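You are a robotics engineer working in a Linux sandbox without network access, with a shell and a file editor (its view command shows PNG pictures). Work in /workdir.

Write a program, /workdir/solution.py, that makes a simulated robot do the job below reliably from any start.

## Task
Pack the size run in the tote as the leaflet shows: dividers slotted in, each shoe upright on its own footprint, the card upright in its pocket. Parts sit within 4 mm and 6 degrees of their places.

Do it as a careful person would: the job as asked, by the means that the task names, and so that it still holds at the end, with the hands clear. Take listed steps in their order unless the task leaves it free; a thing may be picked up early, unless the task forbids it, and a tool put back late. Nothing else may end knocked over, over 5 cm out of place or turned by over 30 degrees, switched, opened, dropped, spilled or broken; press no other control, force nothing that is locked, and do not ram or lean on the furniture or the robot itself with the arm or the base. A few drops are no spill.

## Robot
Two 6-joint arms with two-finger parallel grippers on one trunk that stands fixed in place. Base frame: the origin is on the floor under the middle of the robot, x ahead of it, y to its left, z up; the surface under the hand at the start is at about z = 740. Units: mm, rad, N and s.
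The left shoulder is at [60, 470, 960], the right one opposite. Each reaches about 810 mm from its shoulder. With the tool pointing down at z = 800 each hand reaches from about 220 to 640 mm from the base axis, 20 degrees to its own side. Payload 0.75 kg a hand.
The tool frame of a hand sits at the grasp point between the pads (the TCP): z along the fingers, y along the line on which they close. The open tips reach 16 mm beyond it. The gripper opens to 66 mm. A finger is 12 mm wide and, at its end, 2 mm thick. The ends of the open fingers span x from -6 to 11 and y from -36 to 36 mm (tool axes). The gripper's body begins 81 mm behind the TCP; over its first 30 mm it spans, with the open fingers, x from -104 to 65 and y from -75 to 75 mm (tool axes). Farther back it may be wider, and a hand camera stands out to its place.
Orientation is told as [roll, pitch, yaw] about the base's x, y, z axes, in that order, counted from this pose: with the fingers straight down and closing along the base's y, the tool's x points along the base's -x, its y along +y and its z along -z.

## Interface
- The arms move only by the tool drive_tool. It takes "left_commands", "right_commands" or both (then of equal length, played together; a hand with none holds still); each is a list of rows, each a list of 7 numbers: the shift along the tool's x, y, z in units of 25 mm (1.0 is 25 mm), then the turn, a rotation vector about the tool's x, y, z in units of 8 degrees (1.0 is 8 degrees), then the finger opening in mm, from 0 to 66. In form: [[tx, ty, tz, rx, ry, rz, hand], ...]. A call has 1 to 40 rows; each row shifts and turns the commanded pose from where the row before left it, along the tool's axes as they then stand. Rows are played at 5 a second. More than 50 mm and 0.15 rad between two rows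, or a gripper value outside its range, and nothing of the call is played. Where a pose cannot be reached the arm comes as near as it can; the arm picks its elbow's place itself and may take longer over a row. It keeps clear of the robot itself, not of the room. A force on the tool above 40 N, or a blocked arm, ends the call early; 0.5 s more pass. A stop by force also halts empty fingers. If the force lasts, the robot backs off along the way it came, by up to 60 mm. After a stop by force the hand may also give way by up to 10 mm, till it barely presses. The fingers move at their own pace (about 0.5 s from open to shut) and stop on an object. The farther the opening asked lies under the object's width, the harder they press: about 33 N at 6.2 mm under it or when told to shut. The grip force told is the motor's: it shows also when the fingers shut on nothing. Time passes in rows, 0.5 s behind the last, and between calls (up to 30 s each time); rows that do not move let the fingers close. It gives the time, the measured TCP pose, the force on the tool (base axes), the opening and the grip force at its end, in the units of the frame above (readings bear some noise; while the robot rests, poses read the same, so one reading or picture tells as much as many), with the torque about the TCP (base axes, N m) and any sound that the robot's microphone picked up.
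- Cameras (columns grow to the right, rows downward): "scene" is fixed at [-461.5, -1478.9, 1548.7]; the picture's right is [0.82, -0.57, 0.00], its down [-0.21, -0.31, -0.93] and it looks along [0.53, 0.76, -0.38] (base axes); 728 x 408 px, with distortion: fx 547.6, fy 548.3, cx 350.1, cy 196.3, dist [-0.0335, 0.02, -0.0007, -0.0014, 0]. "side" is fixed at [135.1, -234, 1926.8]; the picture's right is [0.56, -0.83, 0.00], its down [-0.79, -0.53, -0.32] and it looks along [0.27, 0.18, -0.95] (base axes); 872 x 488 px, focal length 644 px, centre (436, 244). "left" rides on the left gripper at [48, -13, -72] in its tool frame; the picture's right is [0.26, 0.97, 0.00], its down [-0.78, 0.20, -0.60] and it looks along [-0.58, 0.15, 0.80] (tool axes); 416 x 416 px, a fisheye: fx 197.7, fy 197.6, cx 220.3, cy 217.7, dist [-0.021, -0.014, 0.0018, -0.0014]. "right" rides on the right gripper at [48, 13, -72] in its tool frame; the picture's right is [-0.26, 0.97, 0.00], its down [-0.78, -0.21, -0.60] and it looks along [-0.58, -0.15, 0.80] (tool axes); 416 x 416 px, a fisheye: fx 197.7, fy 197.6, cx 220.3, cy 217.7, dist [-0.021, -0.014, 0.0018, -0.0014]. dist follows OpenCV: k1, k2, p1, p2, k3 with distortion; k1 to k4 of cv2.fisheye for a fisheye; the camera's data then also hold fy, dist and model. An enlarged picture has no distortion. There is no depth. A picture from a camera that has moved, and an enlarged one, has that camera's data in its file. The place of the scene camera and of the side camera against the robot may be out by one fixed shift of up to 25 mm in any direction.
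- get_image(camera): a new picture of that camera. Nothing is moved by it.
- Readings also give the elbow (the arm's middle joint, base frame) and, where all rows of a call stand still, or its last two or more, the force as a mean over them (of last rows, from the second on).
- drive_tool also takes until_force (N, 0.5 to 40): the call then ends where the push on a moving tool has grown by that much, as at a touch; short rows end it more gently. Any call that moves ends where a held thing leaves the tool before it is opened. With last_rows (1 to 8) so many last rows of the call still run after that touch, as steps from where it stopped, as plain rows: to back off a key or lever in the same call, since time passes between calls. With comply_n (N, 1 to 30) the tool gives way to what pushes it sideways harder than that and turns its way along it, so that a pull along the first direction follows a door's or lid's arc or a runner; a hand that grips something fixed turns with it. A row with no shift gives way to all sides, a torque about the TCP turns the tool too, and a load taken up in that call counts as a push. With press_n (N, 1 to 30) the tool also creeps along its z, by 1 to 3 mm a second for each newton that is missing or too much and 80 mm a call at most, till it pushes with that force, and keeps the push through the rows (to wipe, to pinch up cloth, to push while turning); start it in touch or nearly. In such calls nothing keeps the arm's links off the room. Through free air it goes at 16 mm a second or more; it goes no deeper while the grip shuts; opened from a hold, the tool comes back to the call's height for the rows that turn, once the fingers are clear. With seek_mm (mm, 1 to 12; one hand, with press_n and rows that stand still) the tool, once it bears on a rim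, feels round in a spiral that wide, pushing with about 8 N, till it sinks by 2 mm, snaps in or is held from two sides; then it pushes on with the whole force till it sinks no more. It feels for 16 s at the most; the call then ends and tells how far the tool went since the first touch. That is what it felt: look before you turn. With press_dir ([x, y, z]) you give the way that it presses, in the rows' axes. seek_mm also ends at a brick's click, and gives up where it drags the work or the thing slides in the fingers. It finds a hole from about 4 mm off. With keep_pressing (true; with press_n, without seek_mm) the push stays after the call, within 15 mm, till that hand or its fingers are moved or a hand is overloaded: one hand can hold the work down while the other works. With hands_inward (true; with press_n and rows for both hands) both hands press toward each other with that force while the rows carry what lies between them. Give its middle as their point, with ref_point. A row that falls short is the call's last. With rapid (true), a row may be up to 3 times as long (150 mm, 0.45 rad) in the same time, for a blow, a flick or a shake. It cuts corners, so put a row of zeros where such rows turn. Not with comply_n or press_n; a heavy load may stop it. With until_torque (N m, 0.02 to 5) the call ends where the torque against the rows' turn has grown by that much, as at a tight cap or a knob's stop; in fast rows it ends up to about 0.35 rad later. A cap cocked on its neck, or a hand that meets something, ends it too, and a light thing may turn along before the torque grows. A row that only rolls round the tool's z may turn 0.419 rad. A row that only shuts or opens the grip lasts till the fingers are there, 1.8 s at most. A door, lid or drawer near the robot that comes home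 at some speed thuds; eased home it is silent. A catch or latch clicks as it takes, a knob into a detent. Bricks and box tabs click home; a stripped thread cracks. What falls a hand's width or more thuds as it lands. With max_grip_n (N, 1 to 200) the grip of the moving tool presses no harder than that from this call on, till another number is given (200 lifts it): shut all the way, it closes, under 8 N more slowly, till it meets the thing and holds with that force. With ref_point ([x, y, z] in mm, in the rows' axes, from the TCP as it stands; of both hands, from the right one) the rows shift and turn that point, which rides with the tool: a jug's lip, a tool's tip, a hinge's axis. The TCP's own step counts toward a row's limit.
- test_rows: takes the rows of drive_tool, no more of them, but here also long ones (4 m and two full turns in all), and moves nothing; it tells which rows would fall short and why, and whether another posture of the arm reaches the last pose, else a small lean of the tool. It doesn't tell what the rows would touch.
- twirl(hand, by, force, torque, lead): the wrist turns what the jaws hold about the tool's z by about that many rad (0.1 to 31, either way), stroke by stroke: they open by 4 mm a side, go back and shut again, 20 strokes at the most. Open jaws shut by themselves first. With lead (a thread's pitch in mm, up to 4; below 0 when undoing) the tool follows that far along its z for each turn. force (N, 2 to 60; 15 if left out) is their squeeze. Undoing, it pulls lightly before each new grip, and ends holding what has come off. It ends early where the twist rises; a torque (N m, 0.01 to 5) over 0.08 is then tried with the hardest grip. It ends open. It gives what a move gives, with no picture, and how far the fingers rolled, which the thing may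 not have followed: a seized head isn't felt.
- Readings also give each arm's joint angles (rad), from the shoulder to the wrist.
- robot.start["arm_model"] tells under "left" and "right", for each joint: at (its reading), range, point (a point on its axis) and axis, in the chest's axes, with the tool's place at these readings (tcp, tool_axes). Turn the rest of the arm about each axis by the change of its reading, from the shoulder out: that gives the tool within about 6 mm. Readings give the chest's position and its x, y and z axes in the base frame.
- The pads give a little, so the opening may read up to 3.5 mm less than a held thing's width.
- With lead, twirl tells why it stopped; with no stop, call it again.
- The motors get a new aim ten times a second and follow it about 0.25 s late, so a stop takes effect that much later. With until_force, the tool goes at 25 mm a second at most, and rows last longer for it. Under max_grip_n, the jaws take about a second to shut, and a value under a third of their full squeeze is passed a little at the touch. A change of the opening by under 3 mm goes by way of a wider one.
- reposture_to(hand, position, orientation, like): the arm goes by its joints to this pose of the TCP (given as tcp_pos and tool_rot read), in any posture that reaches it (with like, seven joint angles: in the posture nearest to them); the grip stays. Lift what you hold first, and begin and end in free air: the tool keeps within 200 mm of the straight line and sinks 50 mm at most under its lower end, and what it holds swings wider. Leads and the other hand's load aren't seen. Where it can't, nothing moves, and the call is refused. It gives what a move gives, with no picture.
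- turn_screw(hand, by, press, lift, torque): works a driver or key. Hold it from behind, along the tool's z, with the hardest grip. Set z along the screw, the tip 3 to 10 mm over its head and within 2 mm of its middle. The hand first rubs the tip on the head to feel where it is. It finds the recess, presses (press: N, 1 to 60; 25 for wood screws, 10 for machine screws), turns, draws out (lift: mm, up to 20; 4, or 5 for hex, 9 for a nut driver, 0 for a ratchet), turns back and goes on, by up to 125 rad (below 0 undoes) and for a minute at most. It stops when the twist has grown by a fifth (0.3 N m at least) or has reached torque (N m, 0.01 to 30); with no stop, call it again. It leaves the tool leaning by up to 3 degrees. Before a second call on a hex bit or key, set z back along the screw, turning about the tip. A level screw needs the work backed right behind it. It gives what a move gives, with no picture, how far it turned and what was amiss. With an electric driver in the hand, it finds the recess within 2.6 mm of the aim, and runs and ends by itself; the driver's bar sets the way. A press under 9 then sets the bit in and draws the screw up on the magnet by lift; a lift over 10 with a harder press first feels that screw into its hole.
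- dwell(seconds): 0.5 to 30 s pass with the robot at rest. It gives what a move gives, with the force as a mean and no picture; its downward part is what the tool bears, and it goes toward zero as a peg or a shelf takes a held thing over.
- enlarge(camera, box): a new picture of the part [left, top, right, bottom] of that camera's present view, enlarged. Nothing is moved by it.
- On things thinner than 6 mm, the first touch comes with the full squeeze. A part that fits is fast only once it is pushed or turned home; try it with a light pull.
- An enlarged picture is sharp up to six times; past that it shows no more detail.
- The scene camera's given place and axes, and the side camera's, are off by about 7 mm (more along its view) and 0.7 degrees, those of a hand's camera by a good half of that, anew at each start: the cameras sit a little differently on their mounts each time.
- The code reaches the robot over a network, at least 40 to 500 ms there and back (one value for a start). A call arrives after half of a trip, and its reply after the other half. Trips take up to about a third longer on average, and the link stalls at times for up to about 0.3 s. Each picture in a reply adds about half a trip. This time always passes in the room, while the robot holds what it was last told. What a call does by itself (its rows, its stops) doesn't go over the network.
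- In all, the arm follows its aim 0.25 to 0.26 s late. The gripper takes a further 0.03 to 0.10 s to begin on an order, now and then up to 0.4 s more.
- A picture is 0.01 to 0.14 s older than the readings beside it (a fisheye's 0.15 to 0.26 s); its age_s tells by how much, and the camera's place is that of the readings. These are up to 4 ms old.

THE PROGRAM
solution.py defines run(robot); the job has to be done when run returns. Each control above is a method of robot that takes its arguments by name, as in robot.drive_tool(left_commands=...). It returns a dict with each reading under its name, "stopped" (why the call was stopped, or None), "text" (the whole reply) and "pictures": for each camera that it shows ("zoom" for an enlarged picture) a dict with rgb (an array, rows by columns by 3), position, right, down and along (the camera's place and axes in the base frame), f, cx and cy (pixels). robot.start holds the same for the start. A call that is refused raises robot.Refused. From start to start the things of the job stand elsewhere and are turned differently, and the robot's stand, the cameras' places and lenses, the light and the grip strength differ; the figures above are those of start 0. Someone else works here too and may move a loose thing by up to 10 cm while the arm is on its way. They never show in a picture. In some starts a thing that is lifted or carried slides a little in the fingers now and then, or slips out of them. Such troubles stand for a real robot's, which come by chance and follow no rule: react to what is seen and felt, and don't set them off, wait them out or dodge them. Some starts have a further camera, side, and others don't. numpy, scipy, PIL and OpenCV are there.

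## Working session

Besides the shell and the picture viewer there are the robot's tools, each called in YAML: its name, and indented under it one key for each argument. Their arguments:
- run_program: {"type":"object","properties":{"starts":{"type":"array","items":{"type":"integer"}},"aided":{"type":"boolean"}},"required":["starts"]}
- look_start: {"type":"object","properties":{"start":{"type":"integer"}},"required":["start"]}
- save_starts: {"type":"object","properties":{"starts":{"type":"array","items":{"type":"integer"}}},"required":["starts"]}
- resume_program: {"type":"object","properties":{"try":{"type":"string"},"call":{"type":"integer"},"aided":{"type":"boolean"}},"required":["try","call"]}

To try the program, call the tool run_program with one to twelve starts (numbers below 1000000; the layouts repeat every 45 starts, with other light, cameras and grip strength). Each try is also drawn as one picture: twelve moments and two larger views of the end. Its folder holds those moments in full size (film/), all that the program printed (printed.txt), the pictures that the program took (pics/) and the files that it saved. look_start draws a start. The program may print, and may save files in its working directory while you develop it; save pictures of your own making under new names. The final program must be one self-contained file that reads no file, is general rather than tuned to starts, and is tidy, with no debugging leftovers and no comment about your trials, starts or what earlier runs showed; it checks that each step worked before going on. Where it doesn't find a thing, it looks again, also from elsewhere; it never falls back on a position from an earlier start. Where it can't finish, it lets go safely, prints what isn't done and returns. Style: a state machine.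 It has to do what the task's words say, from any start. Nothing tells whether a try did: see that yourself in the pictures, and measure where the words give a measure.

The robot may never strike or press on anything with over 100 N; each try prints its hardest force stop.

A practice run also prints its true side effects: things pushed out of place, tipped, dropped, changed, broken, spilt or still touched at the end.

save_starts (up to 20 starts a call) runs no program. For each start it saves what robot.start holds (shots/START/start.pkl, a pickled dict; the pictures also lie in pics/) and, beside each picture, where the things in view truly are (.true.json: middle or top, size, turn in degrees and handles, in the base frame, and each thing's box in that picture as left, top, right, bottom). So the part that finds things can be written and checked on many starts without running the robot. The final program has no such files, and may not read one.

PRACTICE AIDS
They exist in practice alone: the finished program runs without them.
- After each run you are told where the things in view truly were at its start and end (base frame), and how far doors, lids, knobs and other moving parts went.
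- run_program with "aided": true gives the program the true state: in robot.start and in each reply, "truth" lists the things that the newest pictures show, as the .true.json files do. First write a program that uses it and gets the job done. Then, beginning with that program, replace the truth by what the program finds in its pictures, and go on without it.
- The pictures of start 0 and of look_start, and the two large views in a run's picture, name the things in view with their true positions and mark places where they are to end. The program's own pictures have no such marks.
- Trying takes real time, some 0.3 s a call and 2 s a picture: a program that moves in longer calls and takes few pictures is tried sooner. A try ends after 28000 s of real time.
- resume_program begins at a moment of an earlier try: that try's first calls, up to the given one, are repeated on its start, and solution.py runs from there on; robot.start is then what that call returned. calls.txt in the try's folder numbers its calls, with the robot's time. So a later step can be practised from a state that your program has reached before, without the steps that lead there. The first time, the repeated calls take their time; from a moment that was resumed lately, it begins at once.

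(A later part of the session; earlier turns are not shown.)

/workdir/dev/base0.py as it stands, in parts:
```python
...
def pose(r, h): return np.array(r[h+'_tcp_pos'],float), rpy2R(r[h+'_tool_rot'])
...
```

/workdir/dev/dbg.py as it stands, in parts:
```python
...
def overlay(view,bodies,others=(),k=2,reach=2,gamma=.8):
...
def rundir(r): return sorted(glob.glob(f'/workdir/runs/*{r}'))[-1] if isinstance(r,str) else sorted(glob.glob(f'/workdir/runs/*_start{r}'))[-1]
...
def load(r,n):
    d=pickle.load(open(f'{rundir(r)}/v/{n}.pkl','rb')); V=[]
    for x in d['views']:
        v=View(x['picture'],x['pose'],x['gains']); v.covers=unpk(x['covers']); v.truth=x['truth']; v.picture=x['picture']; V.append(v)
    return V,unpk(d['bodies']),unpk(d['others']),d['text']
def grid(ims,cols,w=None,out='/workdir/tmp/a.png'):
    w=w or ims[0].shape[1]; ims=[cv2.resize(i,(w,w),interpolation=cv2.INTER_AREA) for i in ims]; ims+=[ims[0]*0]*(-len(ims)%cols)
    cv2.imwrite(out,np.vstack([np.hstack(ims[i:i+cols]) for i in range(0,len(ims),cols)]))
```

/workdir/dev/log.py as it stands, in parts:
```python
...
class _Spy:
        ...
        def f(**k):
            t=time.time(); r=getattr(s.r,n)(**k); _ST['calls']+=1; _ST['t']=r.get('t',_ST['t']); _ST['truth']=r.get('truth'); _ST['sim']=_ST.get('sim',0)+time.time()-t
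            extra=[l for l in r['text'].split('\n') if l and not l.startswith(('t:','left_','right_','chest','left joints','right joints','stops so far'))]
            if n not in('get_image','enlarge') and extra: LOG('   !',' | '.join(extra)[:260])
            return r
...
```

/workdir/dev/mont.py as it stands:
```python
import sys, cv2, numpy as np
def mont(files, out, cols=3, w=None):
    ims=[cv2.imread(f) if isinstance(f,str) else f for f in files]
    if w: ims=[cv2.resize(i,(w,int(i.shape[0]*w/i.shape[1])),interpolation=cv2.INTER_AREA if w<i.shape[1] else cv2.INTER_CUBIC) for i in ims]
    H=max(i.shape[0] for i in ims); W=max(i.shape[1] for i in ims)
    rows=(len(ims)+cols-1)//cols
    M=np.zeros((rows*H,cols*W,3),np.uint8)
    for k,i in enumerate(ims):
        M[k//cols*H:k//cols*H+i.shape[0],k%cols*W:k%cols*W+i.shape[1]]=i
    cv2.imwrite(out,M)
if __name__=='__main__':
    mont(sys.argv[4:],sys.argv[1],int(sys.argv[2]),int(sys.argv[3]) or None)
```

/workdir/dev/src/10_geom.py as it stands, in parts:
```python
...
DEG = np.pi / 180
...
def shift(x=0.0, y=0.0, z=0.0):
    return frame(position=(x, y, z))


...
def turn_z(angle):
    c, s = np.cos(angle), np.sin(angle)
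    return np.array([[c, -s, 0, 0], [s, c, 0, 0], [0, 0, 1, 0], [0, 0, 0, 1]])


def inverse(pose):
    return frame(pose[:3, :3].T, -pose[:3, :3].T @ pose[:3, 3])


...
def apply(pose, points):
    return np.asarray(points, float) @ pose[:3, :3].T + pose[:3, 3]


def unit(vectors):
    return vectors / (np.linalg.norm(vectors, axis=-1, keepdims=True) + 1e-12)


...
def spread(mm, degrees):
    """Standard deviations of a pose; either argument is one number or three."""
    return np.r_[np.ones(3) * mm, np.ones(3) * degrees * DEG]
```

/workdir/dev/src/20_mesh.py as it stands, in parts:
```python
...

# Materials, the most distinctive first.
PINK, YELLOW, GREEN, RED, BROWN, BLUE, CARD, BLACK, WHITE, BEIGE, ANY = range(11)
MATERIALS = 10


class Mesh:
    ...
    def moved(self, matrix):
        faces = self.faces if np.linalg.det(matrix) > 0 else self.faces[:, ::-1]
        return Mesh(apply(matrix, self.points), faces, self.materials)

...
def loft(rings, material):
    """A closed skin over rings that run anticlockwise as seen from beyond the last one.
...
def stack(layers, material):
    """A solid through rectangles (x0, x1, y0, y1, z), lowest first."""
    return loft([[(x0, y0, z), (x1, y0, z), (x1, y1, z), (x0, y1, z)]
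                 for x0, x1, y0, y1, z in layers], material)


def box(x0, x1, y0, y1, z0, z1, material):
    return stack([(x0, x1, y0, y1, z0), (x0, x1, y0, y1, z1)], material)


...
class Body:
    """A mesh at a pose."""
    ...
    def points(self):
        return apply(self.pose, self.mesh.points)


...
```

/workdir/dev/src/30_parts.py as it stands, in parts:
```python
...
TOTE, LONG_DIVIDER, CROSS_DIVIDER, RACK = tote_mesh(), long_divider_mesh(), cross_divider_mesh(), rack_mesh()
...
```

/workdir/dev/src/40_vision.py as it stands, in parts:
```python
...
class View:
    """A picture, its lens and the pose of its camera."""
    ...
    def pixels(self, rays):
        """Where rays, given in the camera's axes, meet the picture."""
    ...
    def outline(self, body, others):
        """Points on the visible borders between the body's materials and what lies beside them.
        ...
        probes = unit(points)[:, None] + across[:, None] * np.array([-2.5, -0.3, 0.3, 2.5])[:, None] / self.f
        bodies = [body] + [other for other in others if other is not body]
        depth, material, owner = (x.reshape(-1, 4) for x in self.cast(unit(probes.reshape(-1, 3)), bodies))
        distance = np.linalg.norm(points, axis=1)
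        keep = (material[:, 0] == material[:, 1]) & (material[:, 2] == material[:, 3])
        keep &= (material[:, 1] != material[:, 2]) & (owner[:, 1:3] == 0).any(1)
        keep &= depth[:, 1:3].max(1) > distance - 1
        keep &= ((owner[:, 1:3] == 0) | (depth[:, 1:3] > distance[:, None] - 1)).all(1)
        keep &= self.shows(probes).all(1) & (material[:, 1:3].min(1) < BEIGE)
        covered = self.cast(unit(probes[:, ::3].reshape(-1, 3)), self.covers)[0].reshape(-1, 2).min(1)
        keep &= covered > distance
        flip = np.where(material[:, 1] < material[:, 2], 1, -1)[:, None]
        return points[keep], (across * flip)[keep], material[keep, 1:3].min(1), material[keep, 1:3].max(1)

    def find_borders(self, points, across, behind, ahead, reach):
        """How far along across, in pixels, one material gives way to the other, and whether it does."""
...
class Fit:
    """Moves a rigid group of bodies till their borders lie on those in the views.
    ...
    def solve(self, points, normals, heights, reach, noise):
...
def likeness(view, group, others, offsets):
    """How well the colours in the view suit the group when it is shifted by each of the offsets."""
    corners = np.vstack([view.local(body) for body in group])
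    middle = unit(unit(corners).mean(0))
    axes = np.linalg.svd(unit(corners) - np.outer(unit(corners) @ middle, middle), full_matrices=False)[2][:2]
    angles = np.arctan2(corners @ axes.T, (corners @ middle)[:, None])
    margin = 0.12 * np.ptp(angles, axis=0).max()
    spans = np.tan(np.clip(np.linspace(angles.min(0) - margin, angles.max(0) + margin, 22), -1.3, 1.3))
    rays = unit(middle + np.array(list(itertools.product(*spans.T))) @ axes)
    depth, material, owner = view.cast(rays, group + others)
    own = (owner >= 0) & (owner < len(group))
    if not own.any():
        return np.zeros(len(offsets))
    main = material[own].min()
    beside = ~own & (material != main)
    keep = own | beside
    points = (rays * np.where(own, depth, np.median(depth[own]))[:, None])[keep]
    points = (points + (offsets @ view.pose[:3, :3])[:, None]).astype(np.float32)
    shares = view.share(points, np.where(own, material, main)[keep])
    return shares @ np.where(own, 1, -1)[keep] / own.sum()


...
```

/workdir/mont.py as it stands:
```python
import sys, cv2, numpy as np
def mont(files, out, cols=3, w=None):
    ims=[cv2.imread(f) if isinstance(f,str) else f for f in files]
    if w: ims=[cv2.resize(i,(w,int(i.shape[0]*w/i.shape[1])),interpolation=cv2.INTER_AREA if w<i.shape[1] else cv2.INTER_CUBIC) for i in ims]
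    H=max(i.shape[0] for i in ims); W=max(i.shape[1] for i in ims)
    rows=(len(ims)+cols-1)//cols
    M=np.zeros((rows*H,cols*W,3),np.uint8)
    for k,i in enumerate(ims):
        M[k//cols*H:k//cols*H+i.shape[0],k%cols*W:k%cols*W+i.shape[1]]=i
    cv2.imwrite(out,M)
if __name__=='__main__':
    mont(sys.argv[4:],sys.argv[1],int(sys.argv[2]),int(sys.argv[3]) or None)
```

View /workdir/tmp/a.png

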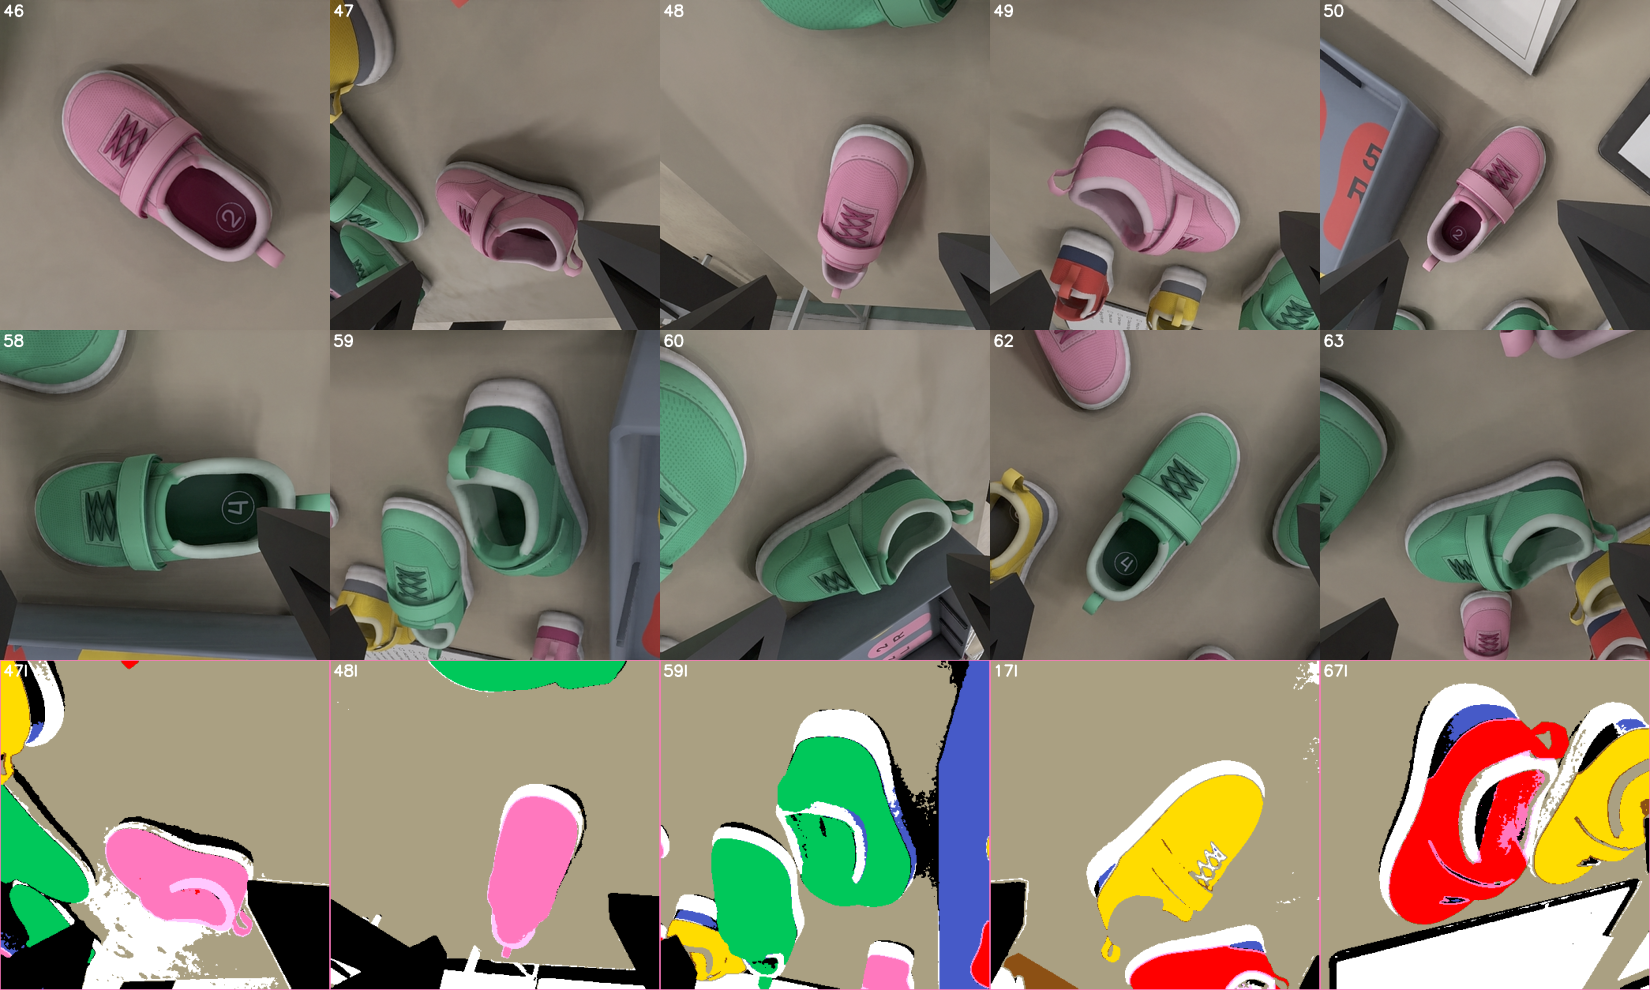

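```bash
cd /workdir && python3 - <<'E'
p='dev/src/20_mesh.py'; s=open(p).read()
s=s.replace('''# Materials, the most distinctive first.
PINK, YELLOW, GREEN, RED, BROWN, BLUE, CARD, BLACK, WHITE, BEIGE, ANY = range(11)
MATERIALS = 10
''','''# Materials, the most distinctive first. ANY is the unknown background; VAGUE has no clear borders.
PINK, YELLOW, GREEN, RED, BROWN, BLUE, CARD, BLACK, WHITE, BEIGE, ANY, VAGUE = range(12)
''')
open(p,'w').write(s)
p='dev/src/40_vision.py'; s=open(p).read()
s=s.replace("(material[:, 1:3].min(1) < BEIGE)","(material.min(1) < BEIGE) & (material.max(1) < VAGUE)")
s=s.replace('''    own = (owner >= 0) & (owner < len(group))
    if not own.any():''','''    own = (owner >= 0) & (owner < len(group)) & (material < ANY)
    if not own.any():''')
s=s.replace("    beside = ~own & (material != main)\n    keep = own | beside\n","    keep = own | ((material != main) & (material != VAGUE))\n")
open(p,'w').write(s)
E
cat > dev/src/35_shoe.py <<'E'
# The largest left shoe, toe along x, about the middle of its bounding box. Each ring runs from heel
# to toe as (x, half width, z); the rings go from the tread up to the collar and down to the insole.
SHOE_RINGS = np.array([
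    [-66,0,1, -60,15,0.5, -44,23,0, -24,23,0, 10,27,0, 40,30,0, 68,21,3, 79,0,6],
    [-69,0,9, -63,17,9, -45,26,9, -24,25.5,8, 10,29.5,7, 40,32.5,7, 70,23,9, 81.5,0,12],
    [-67,0,18, -61,16,18, -45,24.5,18, -24,24,16, 10,28,14, 40,31,14, 69,21.5,16, 79.5,0,19],
    [-68,0,33, -62,16,32, -45,24.5,28, -24,24,18, 10,28,26, 40,29,26, 67,20,26, 77,0,27],
    [-67,0,46, -61,15,46, -45,23.5,40, -22,24,36, 7,24,42, 34,21,41, 52,13,39, 58,0,39],
    [-66,0,54, -60,15,53, -45,23,46, -22,23.5,45, 2,21,52, 18,16,54, 28,9,52, 31,0,52],
    [-66,0,60, -60,15,59, -44,23,52, -22,23.5,52, -6,21,60, 2,14,65, 5,7,67, 6,0,67],
    [-66,0,64, -60,15,63, -44,23,56, -22,23.5,56, -7,21,63, 0,14,69, 2,7,71, 3,0,71],
    [-62,0,67, -57,13,66, -43,20,59, -22,20,59, -8,18,66, -4,13,72, -2,7,74, -2,0,74],
    [-58,0,63, -54,11,62, -42,17,55, -22,17,55, -11,15,62, -8,10,68, -7,5,70, -7,0,70],
    [-62,0,16, -57,13,16, -44,20,16, -20,20,15, 0,22,14, 10,20,14, 15,10,14, 16,0,14]]).reshape(-1, 8, 3)
SHOE_SWEEP = np.array([[0.]*8, [0.]*8])
STRAP = np.array([(10,-29,33,7), (10,-28,48,7), (10,-22,60,7), (10,-11,68,7), (10,0,70,7), (10,11,68,7), (10,22,60,7), (10,28,48,7), (10,29,33,7.)])
STRAP = np.array([[(x-w,y*.97,z+2*(z-30)/40),(x+w,y*1.02,z-3*(z-30)/40)] for x,y,z,w in STRAP])
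HEEL_LOOP = np.array([(-66, 42), (-70,52), (-80, 66), (-81, 72), (-76, 75), (-71, 72), (-66, 58.)])
SHOE_SCALES = (0.83, 0.887, 0.943, 1.0)


def shoe_mesh(colour, rings=SHOE_RINGS, sweep=SHOE_SWEEP, strap=STRAP, loop=HEEL_LOOP):
    trim = colour if colour in (PINK, GREEN) else BLACK

    def paint(ring, place):
        place = min(place, 27 - place)
        if ring < 2 or (6 <= ring <= 8 and place < 8):
            return WHITE
        if ring == 10 or (ring == 2 and place < 6):
            return trim
        return VAGUE if ring == 9 else colour

    middle = np.linspace(*sweep, 5)[[0, 0, 0, 0, 1, 3, 4, 4, 4, 4, 4], :, None] * (0, 1, 0)
    around = np.hstack([middle + rings * (1, -1, 1), (middle + rings)[:, -2::-1]])
    body = loft(CubicSpline(np.arange(15), around, axis=1, bc_type="periodic")(np.arange(28) / 2), paint)
    lining = (strap - (0, 0, 35)) * (1, 0.92, 0.93) + (0, 0, 35)
    return (body + loft(np.hstack([strap, lining[:, ::-1]]), colour)
            + loft([np.insert(loop, 1, y, axis=1) for y in (-4.3, 4.3)], colour))


SHOES = [shoe_mesh(colour).moved(np.diag([scale, scale * side, scale, 1]))
         for colour, scale in enumerate(SHOE_SCALES) for side in (1, -1)]


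E
cat > dev/shoefit.py <<'E'
from dbg import *
def vol(m): a,b,c=m.points[m.faces.T]; return (np.cross(a,b)*c).sum()/6
def truth_shoes(T,o):
    return [shift(*(np.array(t['centre'][:2])-o))@turn_z((t['yaw']+90)*DEG) for t in T if t['name'].endswith('shoe')]
def data():
    D=[]; import re
    for r in sys.argv[2:]:
        s=int(r.split('start')[1]); txt=open(rundir(r)+'/log.txt').read()
        T=json.load(open(f'shots/{s%45}/pics/000_scene.true.json'))['things']
        if len(truth_shoes(T,0))<8: T=json.load(open(f'shots/{s%45}/pics/000_side.true.json'))['things']
        o=np.array([t for t in T if 'tote' in t['name']][0]['centre'][:2])+[3.5,0]; P=truth_shoes(T,o); assert len(P)==8
        for p,n in re.findall(r'item \w+ shoe \[(.*?)\] \[v(\d+)\]',txt):
            p=np.array(p.split(),float); i=np.argmin([np.linalg.norm(x[:2,3]-p[:2]) for x in P])
            D.append((load(r,n)[0][0],i,P,np.eye(4),r+':'+n))
    O=pickle.load(open('tmp/shoes.pkl','rb'))
    for o in O:
        if o['s']==5 and o['cam']=='scene': continue
        P=[x['shoe'] for x in O if x['s']==o['s'] and x['cam']==o['cam']]
        if len(P)!=8: continue
        v=View(o['pic'],o['pose'],o['g']); v.centre=v.centre+.5
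        uv=v.pixels(apply(inverse(v.pose),P[o['index']][:3,3]+[0,0,35])); a=np.maximum(np.rint(uv-208),0).astype(int); v.rgb=v.rgb[a[1]:a[1]+416,a[0]:a[0]+416].copy(); v.centre=v.centre-a; v.size=np.array(v.rgb.shape[1::-1])
        TC={1:(441,0),4:(441,-50),5:(441,-50),7:(491,-100),9:(441,-100),14:(391,-100)}[o['s']]
        D.append((v,o['index'],P,shift(TC[0]+3.5,TC[1],740),f"{o['s']}{o['cam']}"))
    return D
import json
shapes=[x.shape for x in (SHOE_RINGS,SHOE_SWEEP,STRAP,HEEL_LOOP)]
x0=np.concatenate([x.ravel() for x in (SHOE_RINGS,SHOE_SWEEP,STRAP,HEEL_LOOP)]); cuts=np.cumsum([np.prod(s) for s in shapes])
def parts(x): return [a.reshape(s) for a,s in zip(np.split(x,cuts[:-1]),shapes)]
if __name__=='__main__':
    print('vol',vol(loft(np.hstack([STRAP,((STRAP-(0,0,35))*(1,.92,.93)+(0,0,35))[:,::-1]]),0)),vol(loft([np.insert(HEEL_LOOP,1,y,axis=1) for y in (-4,4)],0)),vol(SHOES[0]),vol(SHOES[1]))
    D=data(); N=len(x0); m0=shoe_mesh(3)
    J=np.stack([shoe_mesh(3,*parts(x0+np.eye(N)[k])).points-m0.points for k in range(N)],-1)
    idx=parts(np.arange(N)); L=[]
    def con(pairs,w):
        r=np.zeros(N+3)
        for k,c in pairs: r[k]+=c*w
        L.append(r)
    for k in range(N): con([(k,1)],1/3)
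    for k in idx[0][:,[0,7],1].ravel(): con([(k,1)],1e3)
    for A in (idx[0][:10],idx[2]):
        for a,b in zip(A[1:].ravel(),A[:-1].ravel()): con([(a,1),(b,-1)],1/1.5)
        for a,b in zip(A[:,1:].ravel(),A[:,:-1].ravel()): con([(a,1),(b,-1)],1/2)
    L=np.array(L); x=np.r_[x0,SHOE_SCALES[:3]]; xi=x.copy(); nuis=[np.zeros(4) for d in D]
    for it,mm in enumerate([4,3,2.5,2,1.5,1.5,1.2,1.2][-int(sys.argv[1]):]):
        sc=np.r_[x[N:],1]; M=[shoe_mesh(i//2,*parts(x[:N])).moved(np.diag([sc[i//2],sc[i//2]*(1-2*(i%2)),sc[i//2],1])) for i in range(8)]
        H=L.T@L; g=-L.T@L@(x-xi); st=[]; keep=[]
        for k,(v,i,P,tote,tag) in enumerate(D):
            B=[Body(M[j],P[j]) for j in range(8)]; b=B[i]; b.pose=b.pose@shift(*nuis[k][:3])@turn_z(nuis[k][3])
            p,a,m1,m2=v.outline(b,B+[Body(TOTE,tote)])
            if len(p)<30: continue
            d=np.linalg.norm(p,axis=1)/v.f; off,f=v.find_borders(p,a,m1,m2,max(2,np.ceil(mm/d.mean())))
            if f.mean()<.45: continue
            T=inverse(b.pose)@v.pose; p=apply(T,p[f]); a=a[f]@T[:3,:3].T; r=(off*d)[f]
            e0,e1=b.mesh.points[b.mesh.edges.T]; t=np.clip(((p[:,None]-e0)*(e1-e0)).sum(-1)/(((e1-e0)**2).sum(-1)+1e-9),0,1)
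            e=np.linalg.norm(e0+t[...,None]*(e1-e0)-p[:,None],axis=-1).argmin(1); t=t[np.arange(len(e)),e][:,None,None]
            A=np.zeros((len(p),N+3)); A[:,:N]=np.einsum('ni,nik->nk',a*sc[i//2]*[1,1-2*(i%2),1],J[b.mesh.edges[e,0]]*(1-t)+J[b.mesh.edges[e,1]]*t)
            if i<6: A[:,N+i//2]=(a*p).sum(1)/sc[i//2]
            C=np.c_[a,np.cross(p,a)[:,2]]; w=1/(1+(r/(mm*.5))**2)**2/.4**2/(1+len(p)/80); Pn=np.diag(1/np.array([.8,.8,.6,.4*DEG])**2)
            Ci=np.linalg.inv(C.T@(C*w[:,None])+Pn); AC=A.T@(C*w[:,None]); gc=C.T@(w*r)-Pn@nuis[k]
            H=H+A.T@(A*w[:,None])-AC@Ci@AC.T; g=g+A.T@(w*r)-AC@Ci@gc; keep.append((k,Ci,AC,gc)); st.append((f.mean(),np.median(np.abs(r))))
        dx=np.linalg.solve(H,g); x=x+dx
        for k,Ci,AC,gc in keep: nuis[k]=nuis[k]+Ci@(gc-AC.T@dx)
        print(it,len(st),np.mean(st,0),np.abs(dx).max(),x[N:]*100,np.std(nuis,0))
    pickle.dump(x,open('tmp/shoex.pkl','wb')); print(parts(x[:N])[1]); print(parts(x[:N])[2].reshape(-1,6))
    ims=[]
    for k in (0,1,2,4,6,7,11,28,29,31,22,21):
        v,i,P,tote,tag=D[k]; B=[Body(M[j],P[j]) for j in range(8)]; b=B[i]; b.pose=b.pose@shift(*nuis[k][:3])@turn_z(nuis[k][3]); ims.append(overlay(v,[b],B)); print(nuis[k]/[1,1,1,DEG])
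    grid(ims,4,416)
E
time python3 dev/shoefit.py 8 010_start0
```

```text
vol 3345.690944633339 1704.0 146939.90577190314 146939.90577190314Traceback (most recent call last):
  File "/workdir/dev/shoefit.py", line 32, in <module>
    J=np.stack([shoe_mesh(3,*parts(x0+np.eye(N)[k])).points-m0.points for k in range(N)],-1)
                ~~~~~~~~~^^^^^^^^^^^^^^^^^^^^^^^^^^^
  File "/workdir/dev/src/35_shoe.py", line 35, in shoe_mesh
    body = loft(CubicSpline(np.arange(15), around, axis=1, bc_type="periodic")(np.arange(28) / 2), paint)
                ~~~~~~~~~~~^^^^^^^^^^^^^^^^^^^^^^^^^^^^^^^^^^^^^^^^^^^^^^^^^^^
    bc, y = self._validate_bc(bc_type, y, y.shape[1:], axis)
            ~~~~~~~~~~~~~~~~~^^^^^^^^^^^^^^^^^^^^^^^^^^^^^^^
    raise ValueError(
    ...<2 lines>...
        "bc_type='periodic'.")
ValueError: The first and last `y` point along axis 1 must be identical (within machine precision) when bc_type='periodic'.

real	0m1.126s
user	0m0.903s
sys	0m0.383s
```

View /workdir/tmp/a.png

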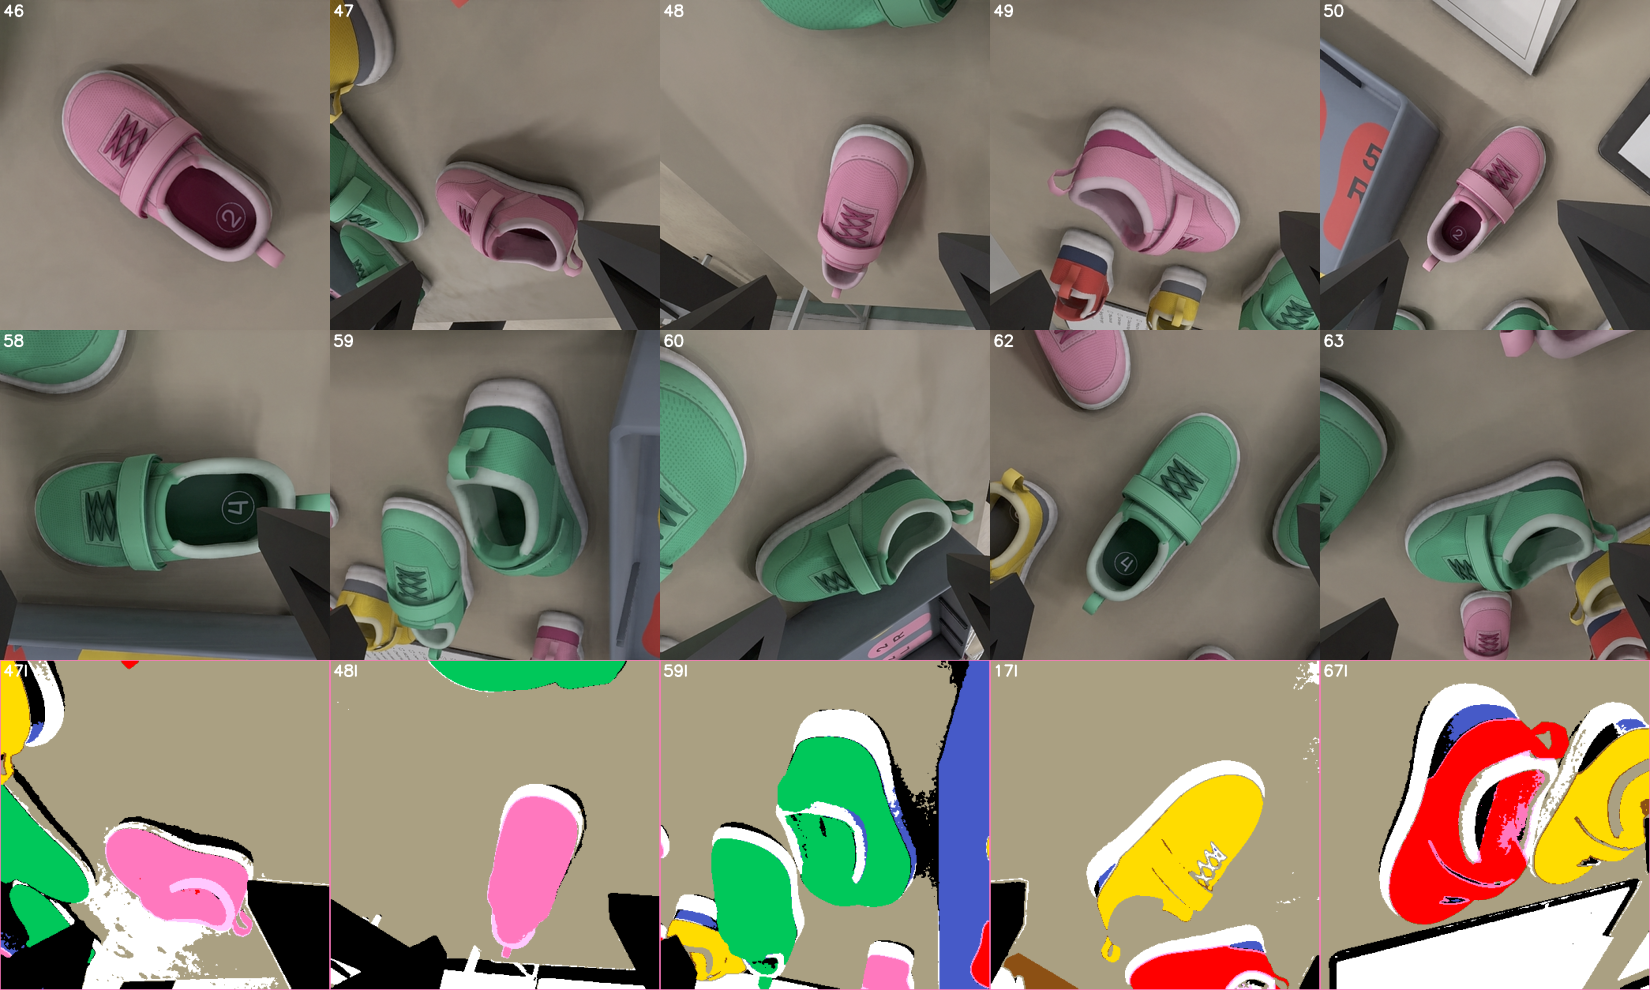

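```bash
cd /workdir && sed -i 's/^def parts(x): return .*/def parts(x):\n    p=[a.reshape(s).copy() for a,s in zip(np.split(x,cuts[:-1]),shapes)]\n    if x.dtype==float: p[0][:,[0,7],1]=0\n    return p/' dev/shoefit.py && time python3 dev/shoefit.py 8 010_start0
```

```text
vol 3345.690944633339 1704.0 146939.90577190314 146939.90577190314
0 115 [0.9  1.08] 4.260318312689223 [83.21 88.78 94.44] [0.51 0.81 0.38 0.  ]
1 115 [0.91 0.31] 2.7784704126154827 [83.21 88.83 94.43] [0.56 0.96 0.47 0.  ]
2 115 [0.92 0.22] 1.8978433764680853 [83.2  88.84 94.42] [0.56 1.   0.49 0.  ]
3 115 [0.92 0.2 ] 1.33415206913985 [83.19 88.84 94.42] [0.56 1.   0.47 0.  ]
4 115 [0.91 0.19] 0.8579087821256106 [83.18 88.85 94.41] [0.56 0.99 0.45 0.  ]
5 115 [0.92 0.19] 0.4232130890512476 [83.18 88.85 94.41] [0.55 0.99 0.45 0.  ]
6 115 [0.91 0.18] 0.5015854602966294 [83.18 88.85 94.42] [0.55 0.98 0.43 0.  ]
7 115 [0.91 0.18] 0.3588676856803914 [83.18 88.85 94.43] [0.55 0.98 0.42 0.  ]
[[-0.58 -0.07  0.03  0.71  0.91 -0.1  -1.33 -2.46]
 [-0.   -0.15 -0.17 -0.17 -0.3  -0.25  0.28 -0.57]]
[[  1.42 -29.15  35.42  14.08 -28.43  34.52]
 [  0.34 -29.38  51.87  14.62 -28.68  48.91]
 [  2.23 -24.03  63.79  16.36 -22.81  59.01]
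 [  3.48 -11.38  71.23  17.55 -10.76  66.08]
 [  3.75   0.56  73.01  18.15   0.49  67.77]
 [  3.98  12.59  70.9   17.9   11.75  65.31]
 [  2.2   24.53  62.52  16.17  23.03  57.86]
 [  1.12  30.39  50.82  14.66  29.39  48.37]
 [  1.8   31.07  35.29  14.02  30.68  34.63]]
[-0.43 -3.8   0.01  0.27]
[-0.3  -3.34  1.83  0.48]
[ 0.68 -2.64 -0.4   0.31]
[-0.95  2.95 -0.19  0.13]
[-0.27  1.71 -0.06  0.24]
[-0.18  3.23  0.   -0.03]
[-0.1  -2.15  1.12 -0.11]
[ 1.   -0.23  0.77 -0.17]
[ 1.21 -1.7   0.99 -0.37]
[ 0.75 -0.99  0.99 -0.24]
[ 0.18 -1.22  0.62  0.27]
[-0.24 -0.7   0.18  0.24]
real	0m45.879s
user	1m28.495s
sys	0m0.375s
```

View /workdir/tmp/a.png

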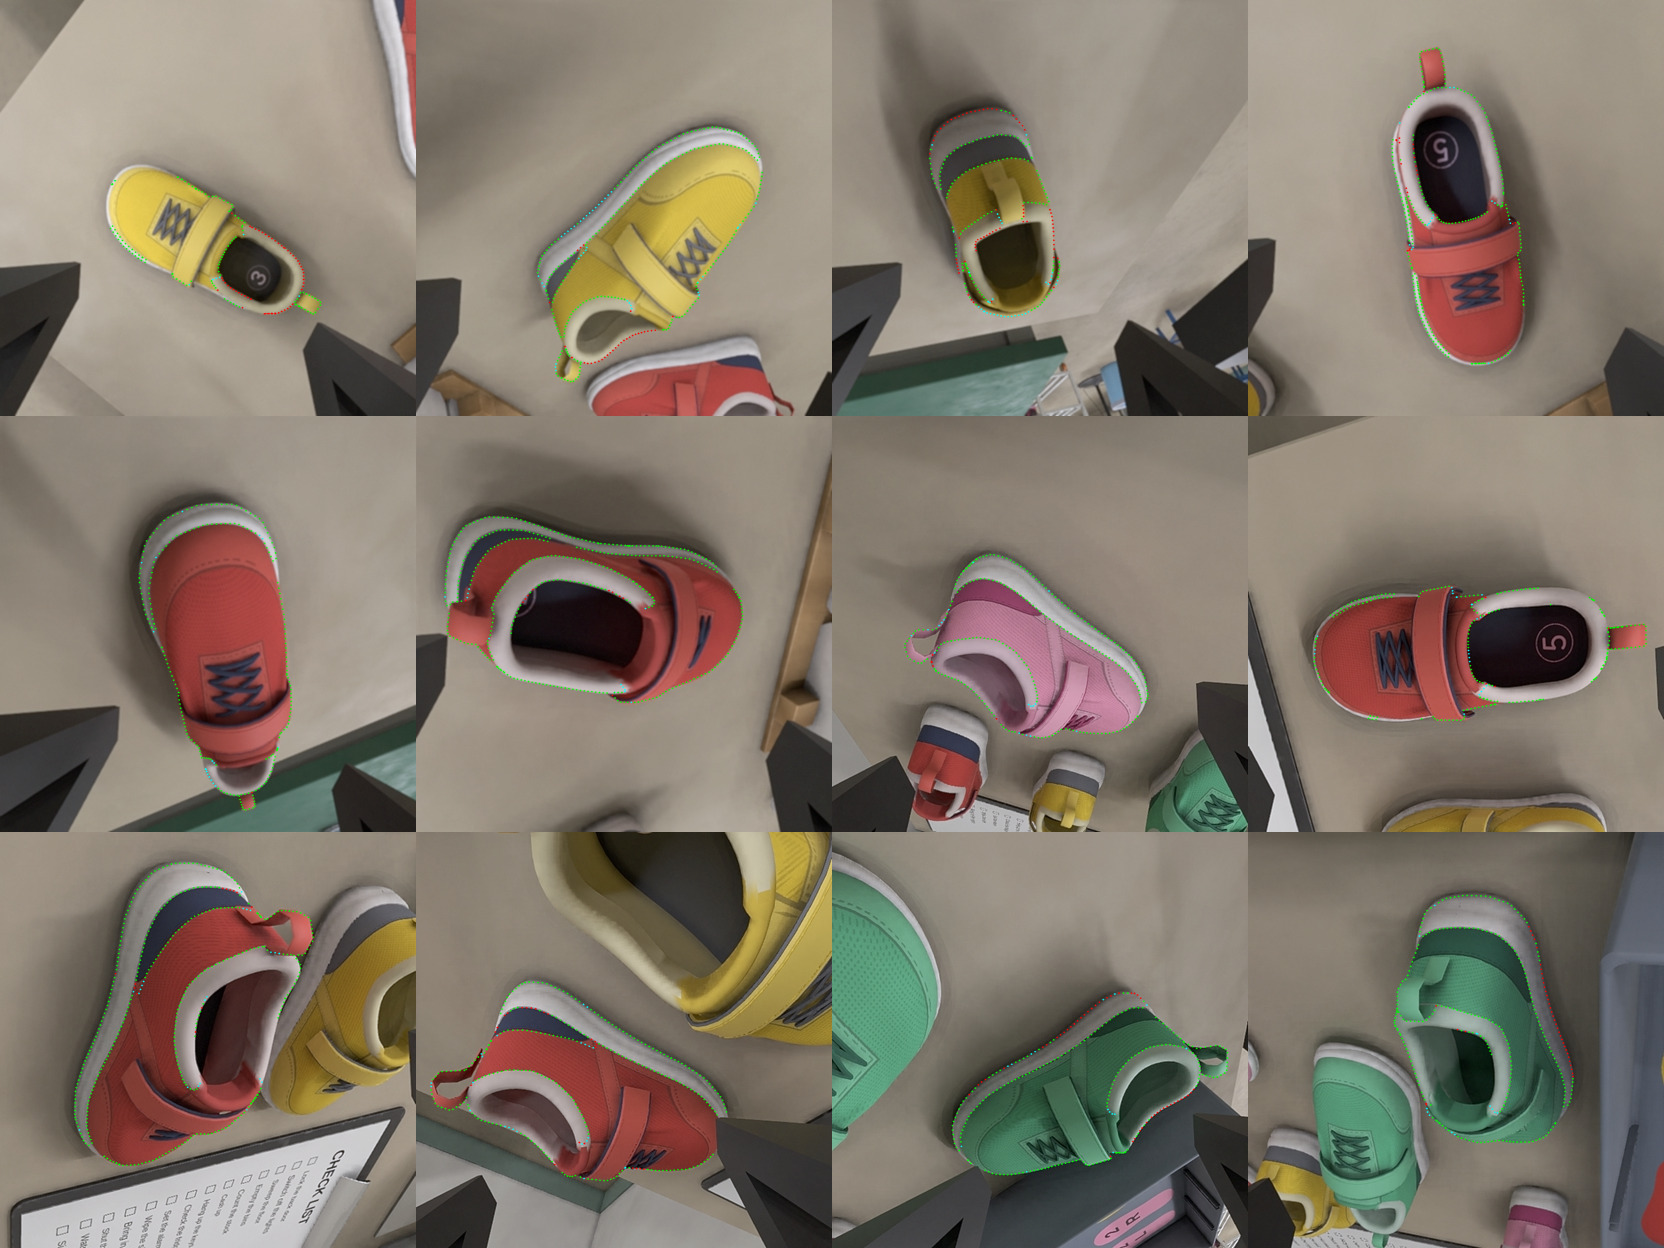

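```bash
cd /workdir && cat > dev/shoewrite.py <<'E'
from shoefit import *
x=pickle.load(open('tmp/shoex.pkl','rb')); R,S,T,Lp=parts(x[:len(x0)])
f=lambda a:', '.join(('%.1f'%v).replace('-0.0','0.0') for v in np.ravel(a))
def tup(A): return ', '.join('('+f(a)+')' for a in A)
s=open('dev/src/35_shoe.py').read(); a=s.index('SHOE_RINGS ='); b=s.index('\n\ndef shoe_mesh')
t='SHOE_RINGS = np.array([\n'+',\n'.join('    ['+tup(r[:4])+',\n     '+tup(r[4:])+']' for r in R)+'])\n'
t+='# How far the rings\' middle line lies to the left: at the sole, and at the collar.\nSHOE_SWEEP = np.array([('+f(S[0])+'),\n                       ('+f(S[1])+')])\n'
t+='STRAP = np.array([\n'+',\n'.join('    '+', '.join('['+tup(r)+']' for r in T[i:i+2]) for i in range(0,9,2))+'])\n'
t+='HEEL_LOOP = np.array([\n    '+tup(Lp)+'])\nSHOE_SCALES = (%.3f, %.3f, %.3f, 1.0)\n'%tuple(x[len(x0):])
open('dev/src/35_shoe.py','w').write(s[:a]+t+s[b:]); print(t)
E
python3 dev/shoewrite.py; cat > dev/t6.py <<'E'
from shoefit import *
D=data(); R=[]
for v,i,P,tote,tag in D:
    B=[Body(SHOES[j],P[j]) for j in range(8) if j!=i]+[Body(TOTE,tote)]
    f0=Fit([v],[Body(SHOES[i^1],P[i])],B,spread((5,5,2),(1,1,4)),(4,2))
    F=[Fit([v],[Body(SHOES[k],f0.pose)],B,spread((5,5,2),(1,1,4)),(1.5,1)) for k in (i,i^1)]
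    d=unit(v.pose[:3,3]-P[i][:3,3])
    R.append((F[0].closeness-F[1].closeness,F[0].closeness,d[2]))
    if ':' in tag: print(tag,i,'el %.2f'%d[2],'q %.2f %.2f'%(F[0].quality,F[1].quality),'close %.2f %.2f'%(F[0].closeness,F[1].closeness))
R=np.array(R); print(R[32:][np.argsort(R[32:,0])][:10].T)
E
python3 dev/t6.py 0 010_start0
```

```text
SHOE_RINGS = np.array([
    [(-69.0, 0.0, 3.5), (-63.9, 18.3, 3.1), (-45.7, 26.2, 2.8), (-21.5, 25.3, 2.3),
     (10.0, 28.5, 2.5), (41.0, 32.9, 2.7), (70.4, 23.9, 5.6), (80.0, 0.0, 7.2)],
    [(-70.4, 0.0, 9.7), (-65.4, 19.0, 7.8), (-46.6, 27.0, 8.6), (-22.1, 26.2, 8.2),
     (10.3, 29.4, 6.8), (41.2, 33.5, 6.0), (71.7, 24.1, 8.9), (82.1, 0.0, 10.9)],
    [(-68.1, 0.0, 21.6), (-63.0, 17.4, 20.0), (-45.6, 24.7, 18.8), (-22.1, 24.0, 17.4),
     (10.2, 27.1, 14.9), (41.1, 30.7, 12.9), (69.9, 22.0, 15.8), (80.2, 0.0, 19.5)],
    [(-68.0, 0.0, 37.2), (-62.3, 17.5, 35.0), (-45.1, 24.4, 30.1), (-21.9, 24.0, 21.4),
     (10.2, 27.7, 27.6), (40.0, 29.9, 27.3), (66.6, 19.6, 27.9), (74.8, 0.0, 27.9)],
    [(-68.0, 0.0, 48.7), (-62.6, 16.2, 48.3), (-45.6, 24.2, 42.0), (-21.7, 24.5, 38.3),
     (7.2, 26.4, 45.1), (33.2, 26.9, 40.5), (52.3, 15.1, 38.6), (57.3, 0.0, 39.3)],
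    [(-67.6, 0.0, 56.1), (-61.8, 16.1, 55.0), (-45.5, 24.5, 47.7), (-22.7, 24.1, 47.4),
     (0.6, 24.1, 55.8), (16.5, 18.4, 54.0), (27.3, 9.7, 51.2), (30.7, 0.0, 52.4)],
    [(-66.7, 0.0, 61.8), (-60.5, 16.2, 60.6), (-44.6, 23.3, 51.8), (-23.2, 23.8, 54.1),
     (-9.7, 20.1, 63.5), (0.3, 13.5, 65.9), (4.1, 7.4, 67.6), (5.4, 0.0, 67.8)],
    [(-66.3, 0.0, 65.3), (-59.9, 16.2, 63.5), (-44.3, 23.1, 55.9), (-22.4, 23.7, 58.2),
     (-8.4, 19.0, 66.6), (-1.5, 12.2, 70.3), (0.1, 7.0, 71.5), (1.7, 0.0, 71.9)],
    [(-63.9, 0.0, 67.7), (-57.8, 14.6, 65.7), (-42.0, 21.0, 57.8), (-23.5, 20.4, 61.1),
     (-9.7, 17.3, 69.3), (-5.5, 11.8, 73.8), (-3.9, 7.0, 75.7), (-3.2, 0.0, 76.3)],
    [(-59.2, 0.0, 64.8), (-54.2, 12.6, 63.4), (-41.9, 16.6, 55.6), (-22.7, 17.0, 58.8),
     (-13.1, 14.1, 67.1), (-8.3, 11.4, 72.0), (-6.7, 5.6, 72.7), (-6.3, 0.0, 72.6)],
    [(-62.0, 0.0, 16.0), (-56.5, 13.0, 16.0), (-44.1, 18.4, 16.0), (-19.9, 18.4, 15.0),
     (-0.1, 22.2, 14.0), (9.9, 19.9, 13.9), (14.9, 10.0, 14.0), (16.0, 0.0, 14.0)]])
# How far the rings' middle line lies to the left: at the sole, and at the collar.
SHOE_SWEEP = np.array([(-0.6, -0.1, 0.0, 0.7, 0.9, -0.1, -1.3, -2.5),
                       (0.0, -0.1, -0.2, -0.2, -0.3, -0.3, 0.3, -0.6)])
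STRAP = np.array([
    [(1.4, -29.2, 35.4), (14.1, -28.4, 34.5)], [(0.3, -29.4, 51.9), (14.6, -28.7, 48.9)],
    [(2.2, -24.0, 63.8), (16.4, -22.8, 59.0)], [(3.5, -11.4, 71.2), (17.5, -10.8, 66.1)],
    [(3.8, 0.6, 73.0), (18.2, 0.5, 67.8)], [(4.0, 12.6, 70.9), (17.9, 11.8, 65.3)],
    [(2.2, 24.5, 62.5), (16.2, 23.0, 57.9)], [(1.1, 30.4, 50.8), (14.7, 29.4, 48.4)],
    [(1.8, 31.1, 35.3), (14.0, 30.7, 34.6)]])
HEEL_LOOP = np.array([
    (-68.2, 42.5), (-67.5, 53.2), (-79.5, 63.2), (-80.5, 69.6), (-76.1, 74.9), (-69.7, 73.9), (-66.0, 65.7)])
SHOE_SCALES = (0.832, 0.888, 0.944, 1.0)

010_start0:16 2 el 1.00 q 0.66 0.62 close 0.56 0.48
010_start0:17 2 el 0.67 q 0.86 0.78 close 0.68 0.54
010_start0:18 2 el 0.70 q 0.68 0.64 close 0.53 0.50
010_start0:19 2 el 0.75 q 0.87 0.61 close 0.71 0.41
010_start0:20 7 el 1.00 q 0.90 0.79 close 0.79 0.53
010_start0:21 7 el 0.71 q 0.78 0.69 close 0.68 0.53
010_start0:22 7 el 0.70 q 0.97 0.62 close 0.76 0.39
010_start0:23 7 el 0.87 q 0.96 0.78 close 0.83 0.60
010_start0:46 0 el 1.00 q 0.95 0.70 close 0.79 0.51
010_start0:47 0 el 0.80 q 0.89 0.72 close 0.67 0.53
010_start0:48 0 el 0.69 q 0.95 0.74 close 0.75 0.50
010_start0:49 0 el 0.66 q 0.96 0.87 close 0.81 0.61
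010_start0:50 1 el 0.99 q 0.92 0.83 close 0.80 0.62
010_start0:51 1 el 0.68 q 0.94 0.84 close 0.75 0.61
010_start0:52 1 el 0.68 q 0.83 0.69 close 0.68 0.51
010_start0:53 1 el 0.96 q 0.98 0.79 close 0.82 0.58
010_start0:54 3 el 1.00 q 0.85 0.73 close 0.73 0.50
010_start0:55 3 el 0.98 q 0.79 0.68 close 0.67 0.51
010_start0:56 3 el 0.75 q 0.90 0.68 close 0.73 0.48
010_start0:57 3 el 0.73 q 0.82 0.67 close 0.68 0.52
010_start0:58 4 el 1.00 q 0.85 0.74 close 0.72 0.50
010_start0:59 4 el 0.67 q 0.87 0.79 close 0.74 0.62
010_start0:60 4 el 0.76 q 0.83 0.65 close 0.68 0.50
010_start0:61 4 el 0.75 q 0.97 0.71 close 0.81 0.53
010_start0:62 5 el 1.00 q 0.85 0.77 close 0.73 0.56
010_start0:63 5 el 0.78 q 0.95 0.80 close 0.77 0.56
010_start0:64 5 el 0.65 q 0.97 0.74 close 0.79 0.48
010_start0:65 5 el 0.78 q 0.80 0.78 close 0.63 0.61
010_start0:66 6 el 1.00 q 0.94 0.74 close 0.81 0.61
010_start0:67 6 el 0.72 q 0.94 0.78 close 0.79 0.58
010_start0:68 6 el 0.98 q 0.97 0.78 close 0.83 0.61
010_start0:69 6 el 0.70 q 0.87 0.73 close 0.71 0.53
[[-0.05 -0.05 -0.01 -0.   -0.   -0.    0.    0.    0.    0.01]
 [ 0.49  0.72  0.07  0.01  0.05  0.85  0.    0.16  0.58  0.83]
 [ 0.4   0.39  0.7   0.67  0.77  0.42  0.66  0.61  0.36  0.31]]
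```

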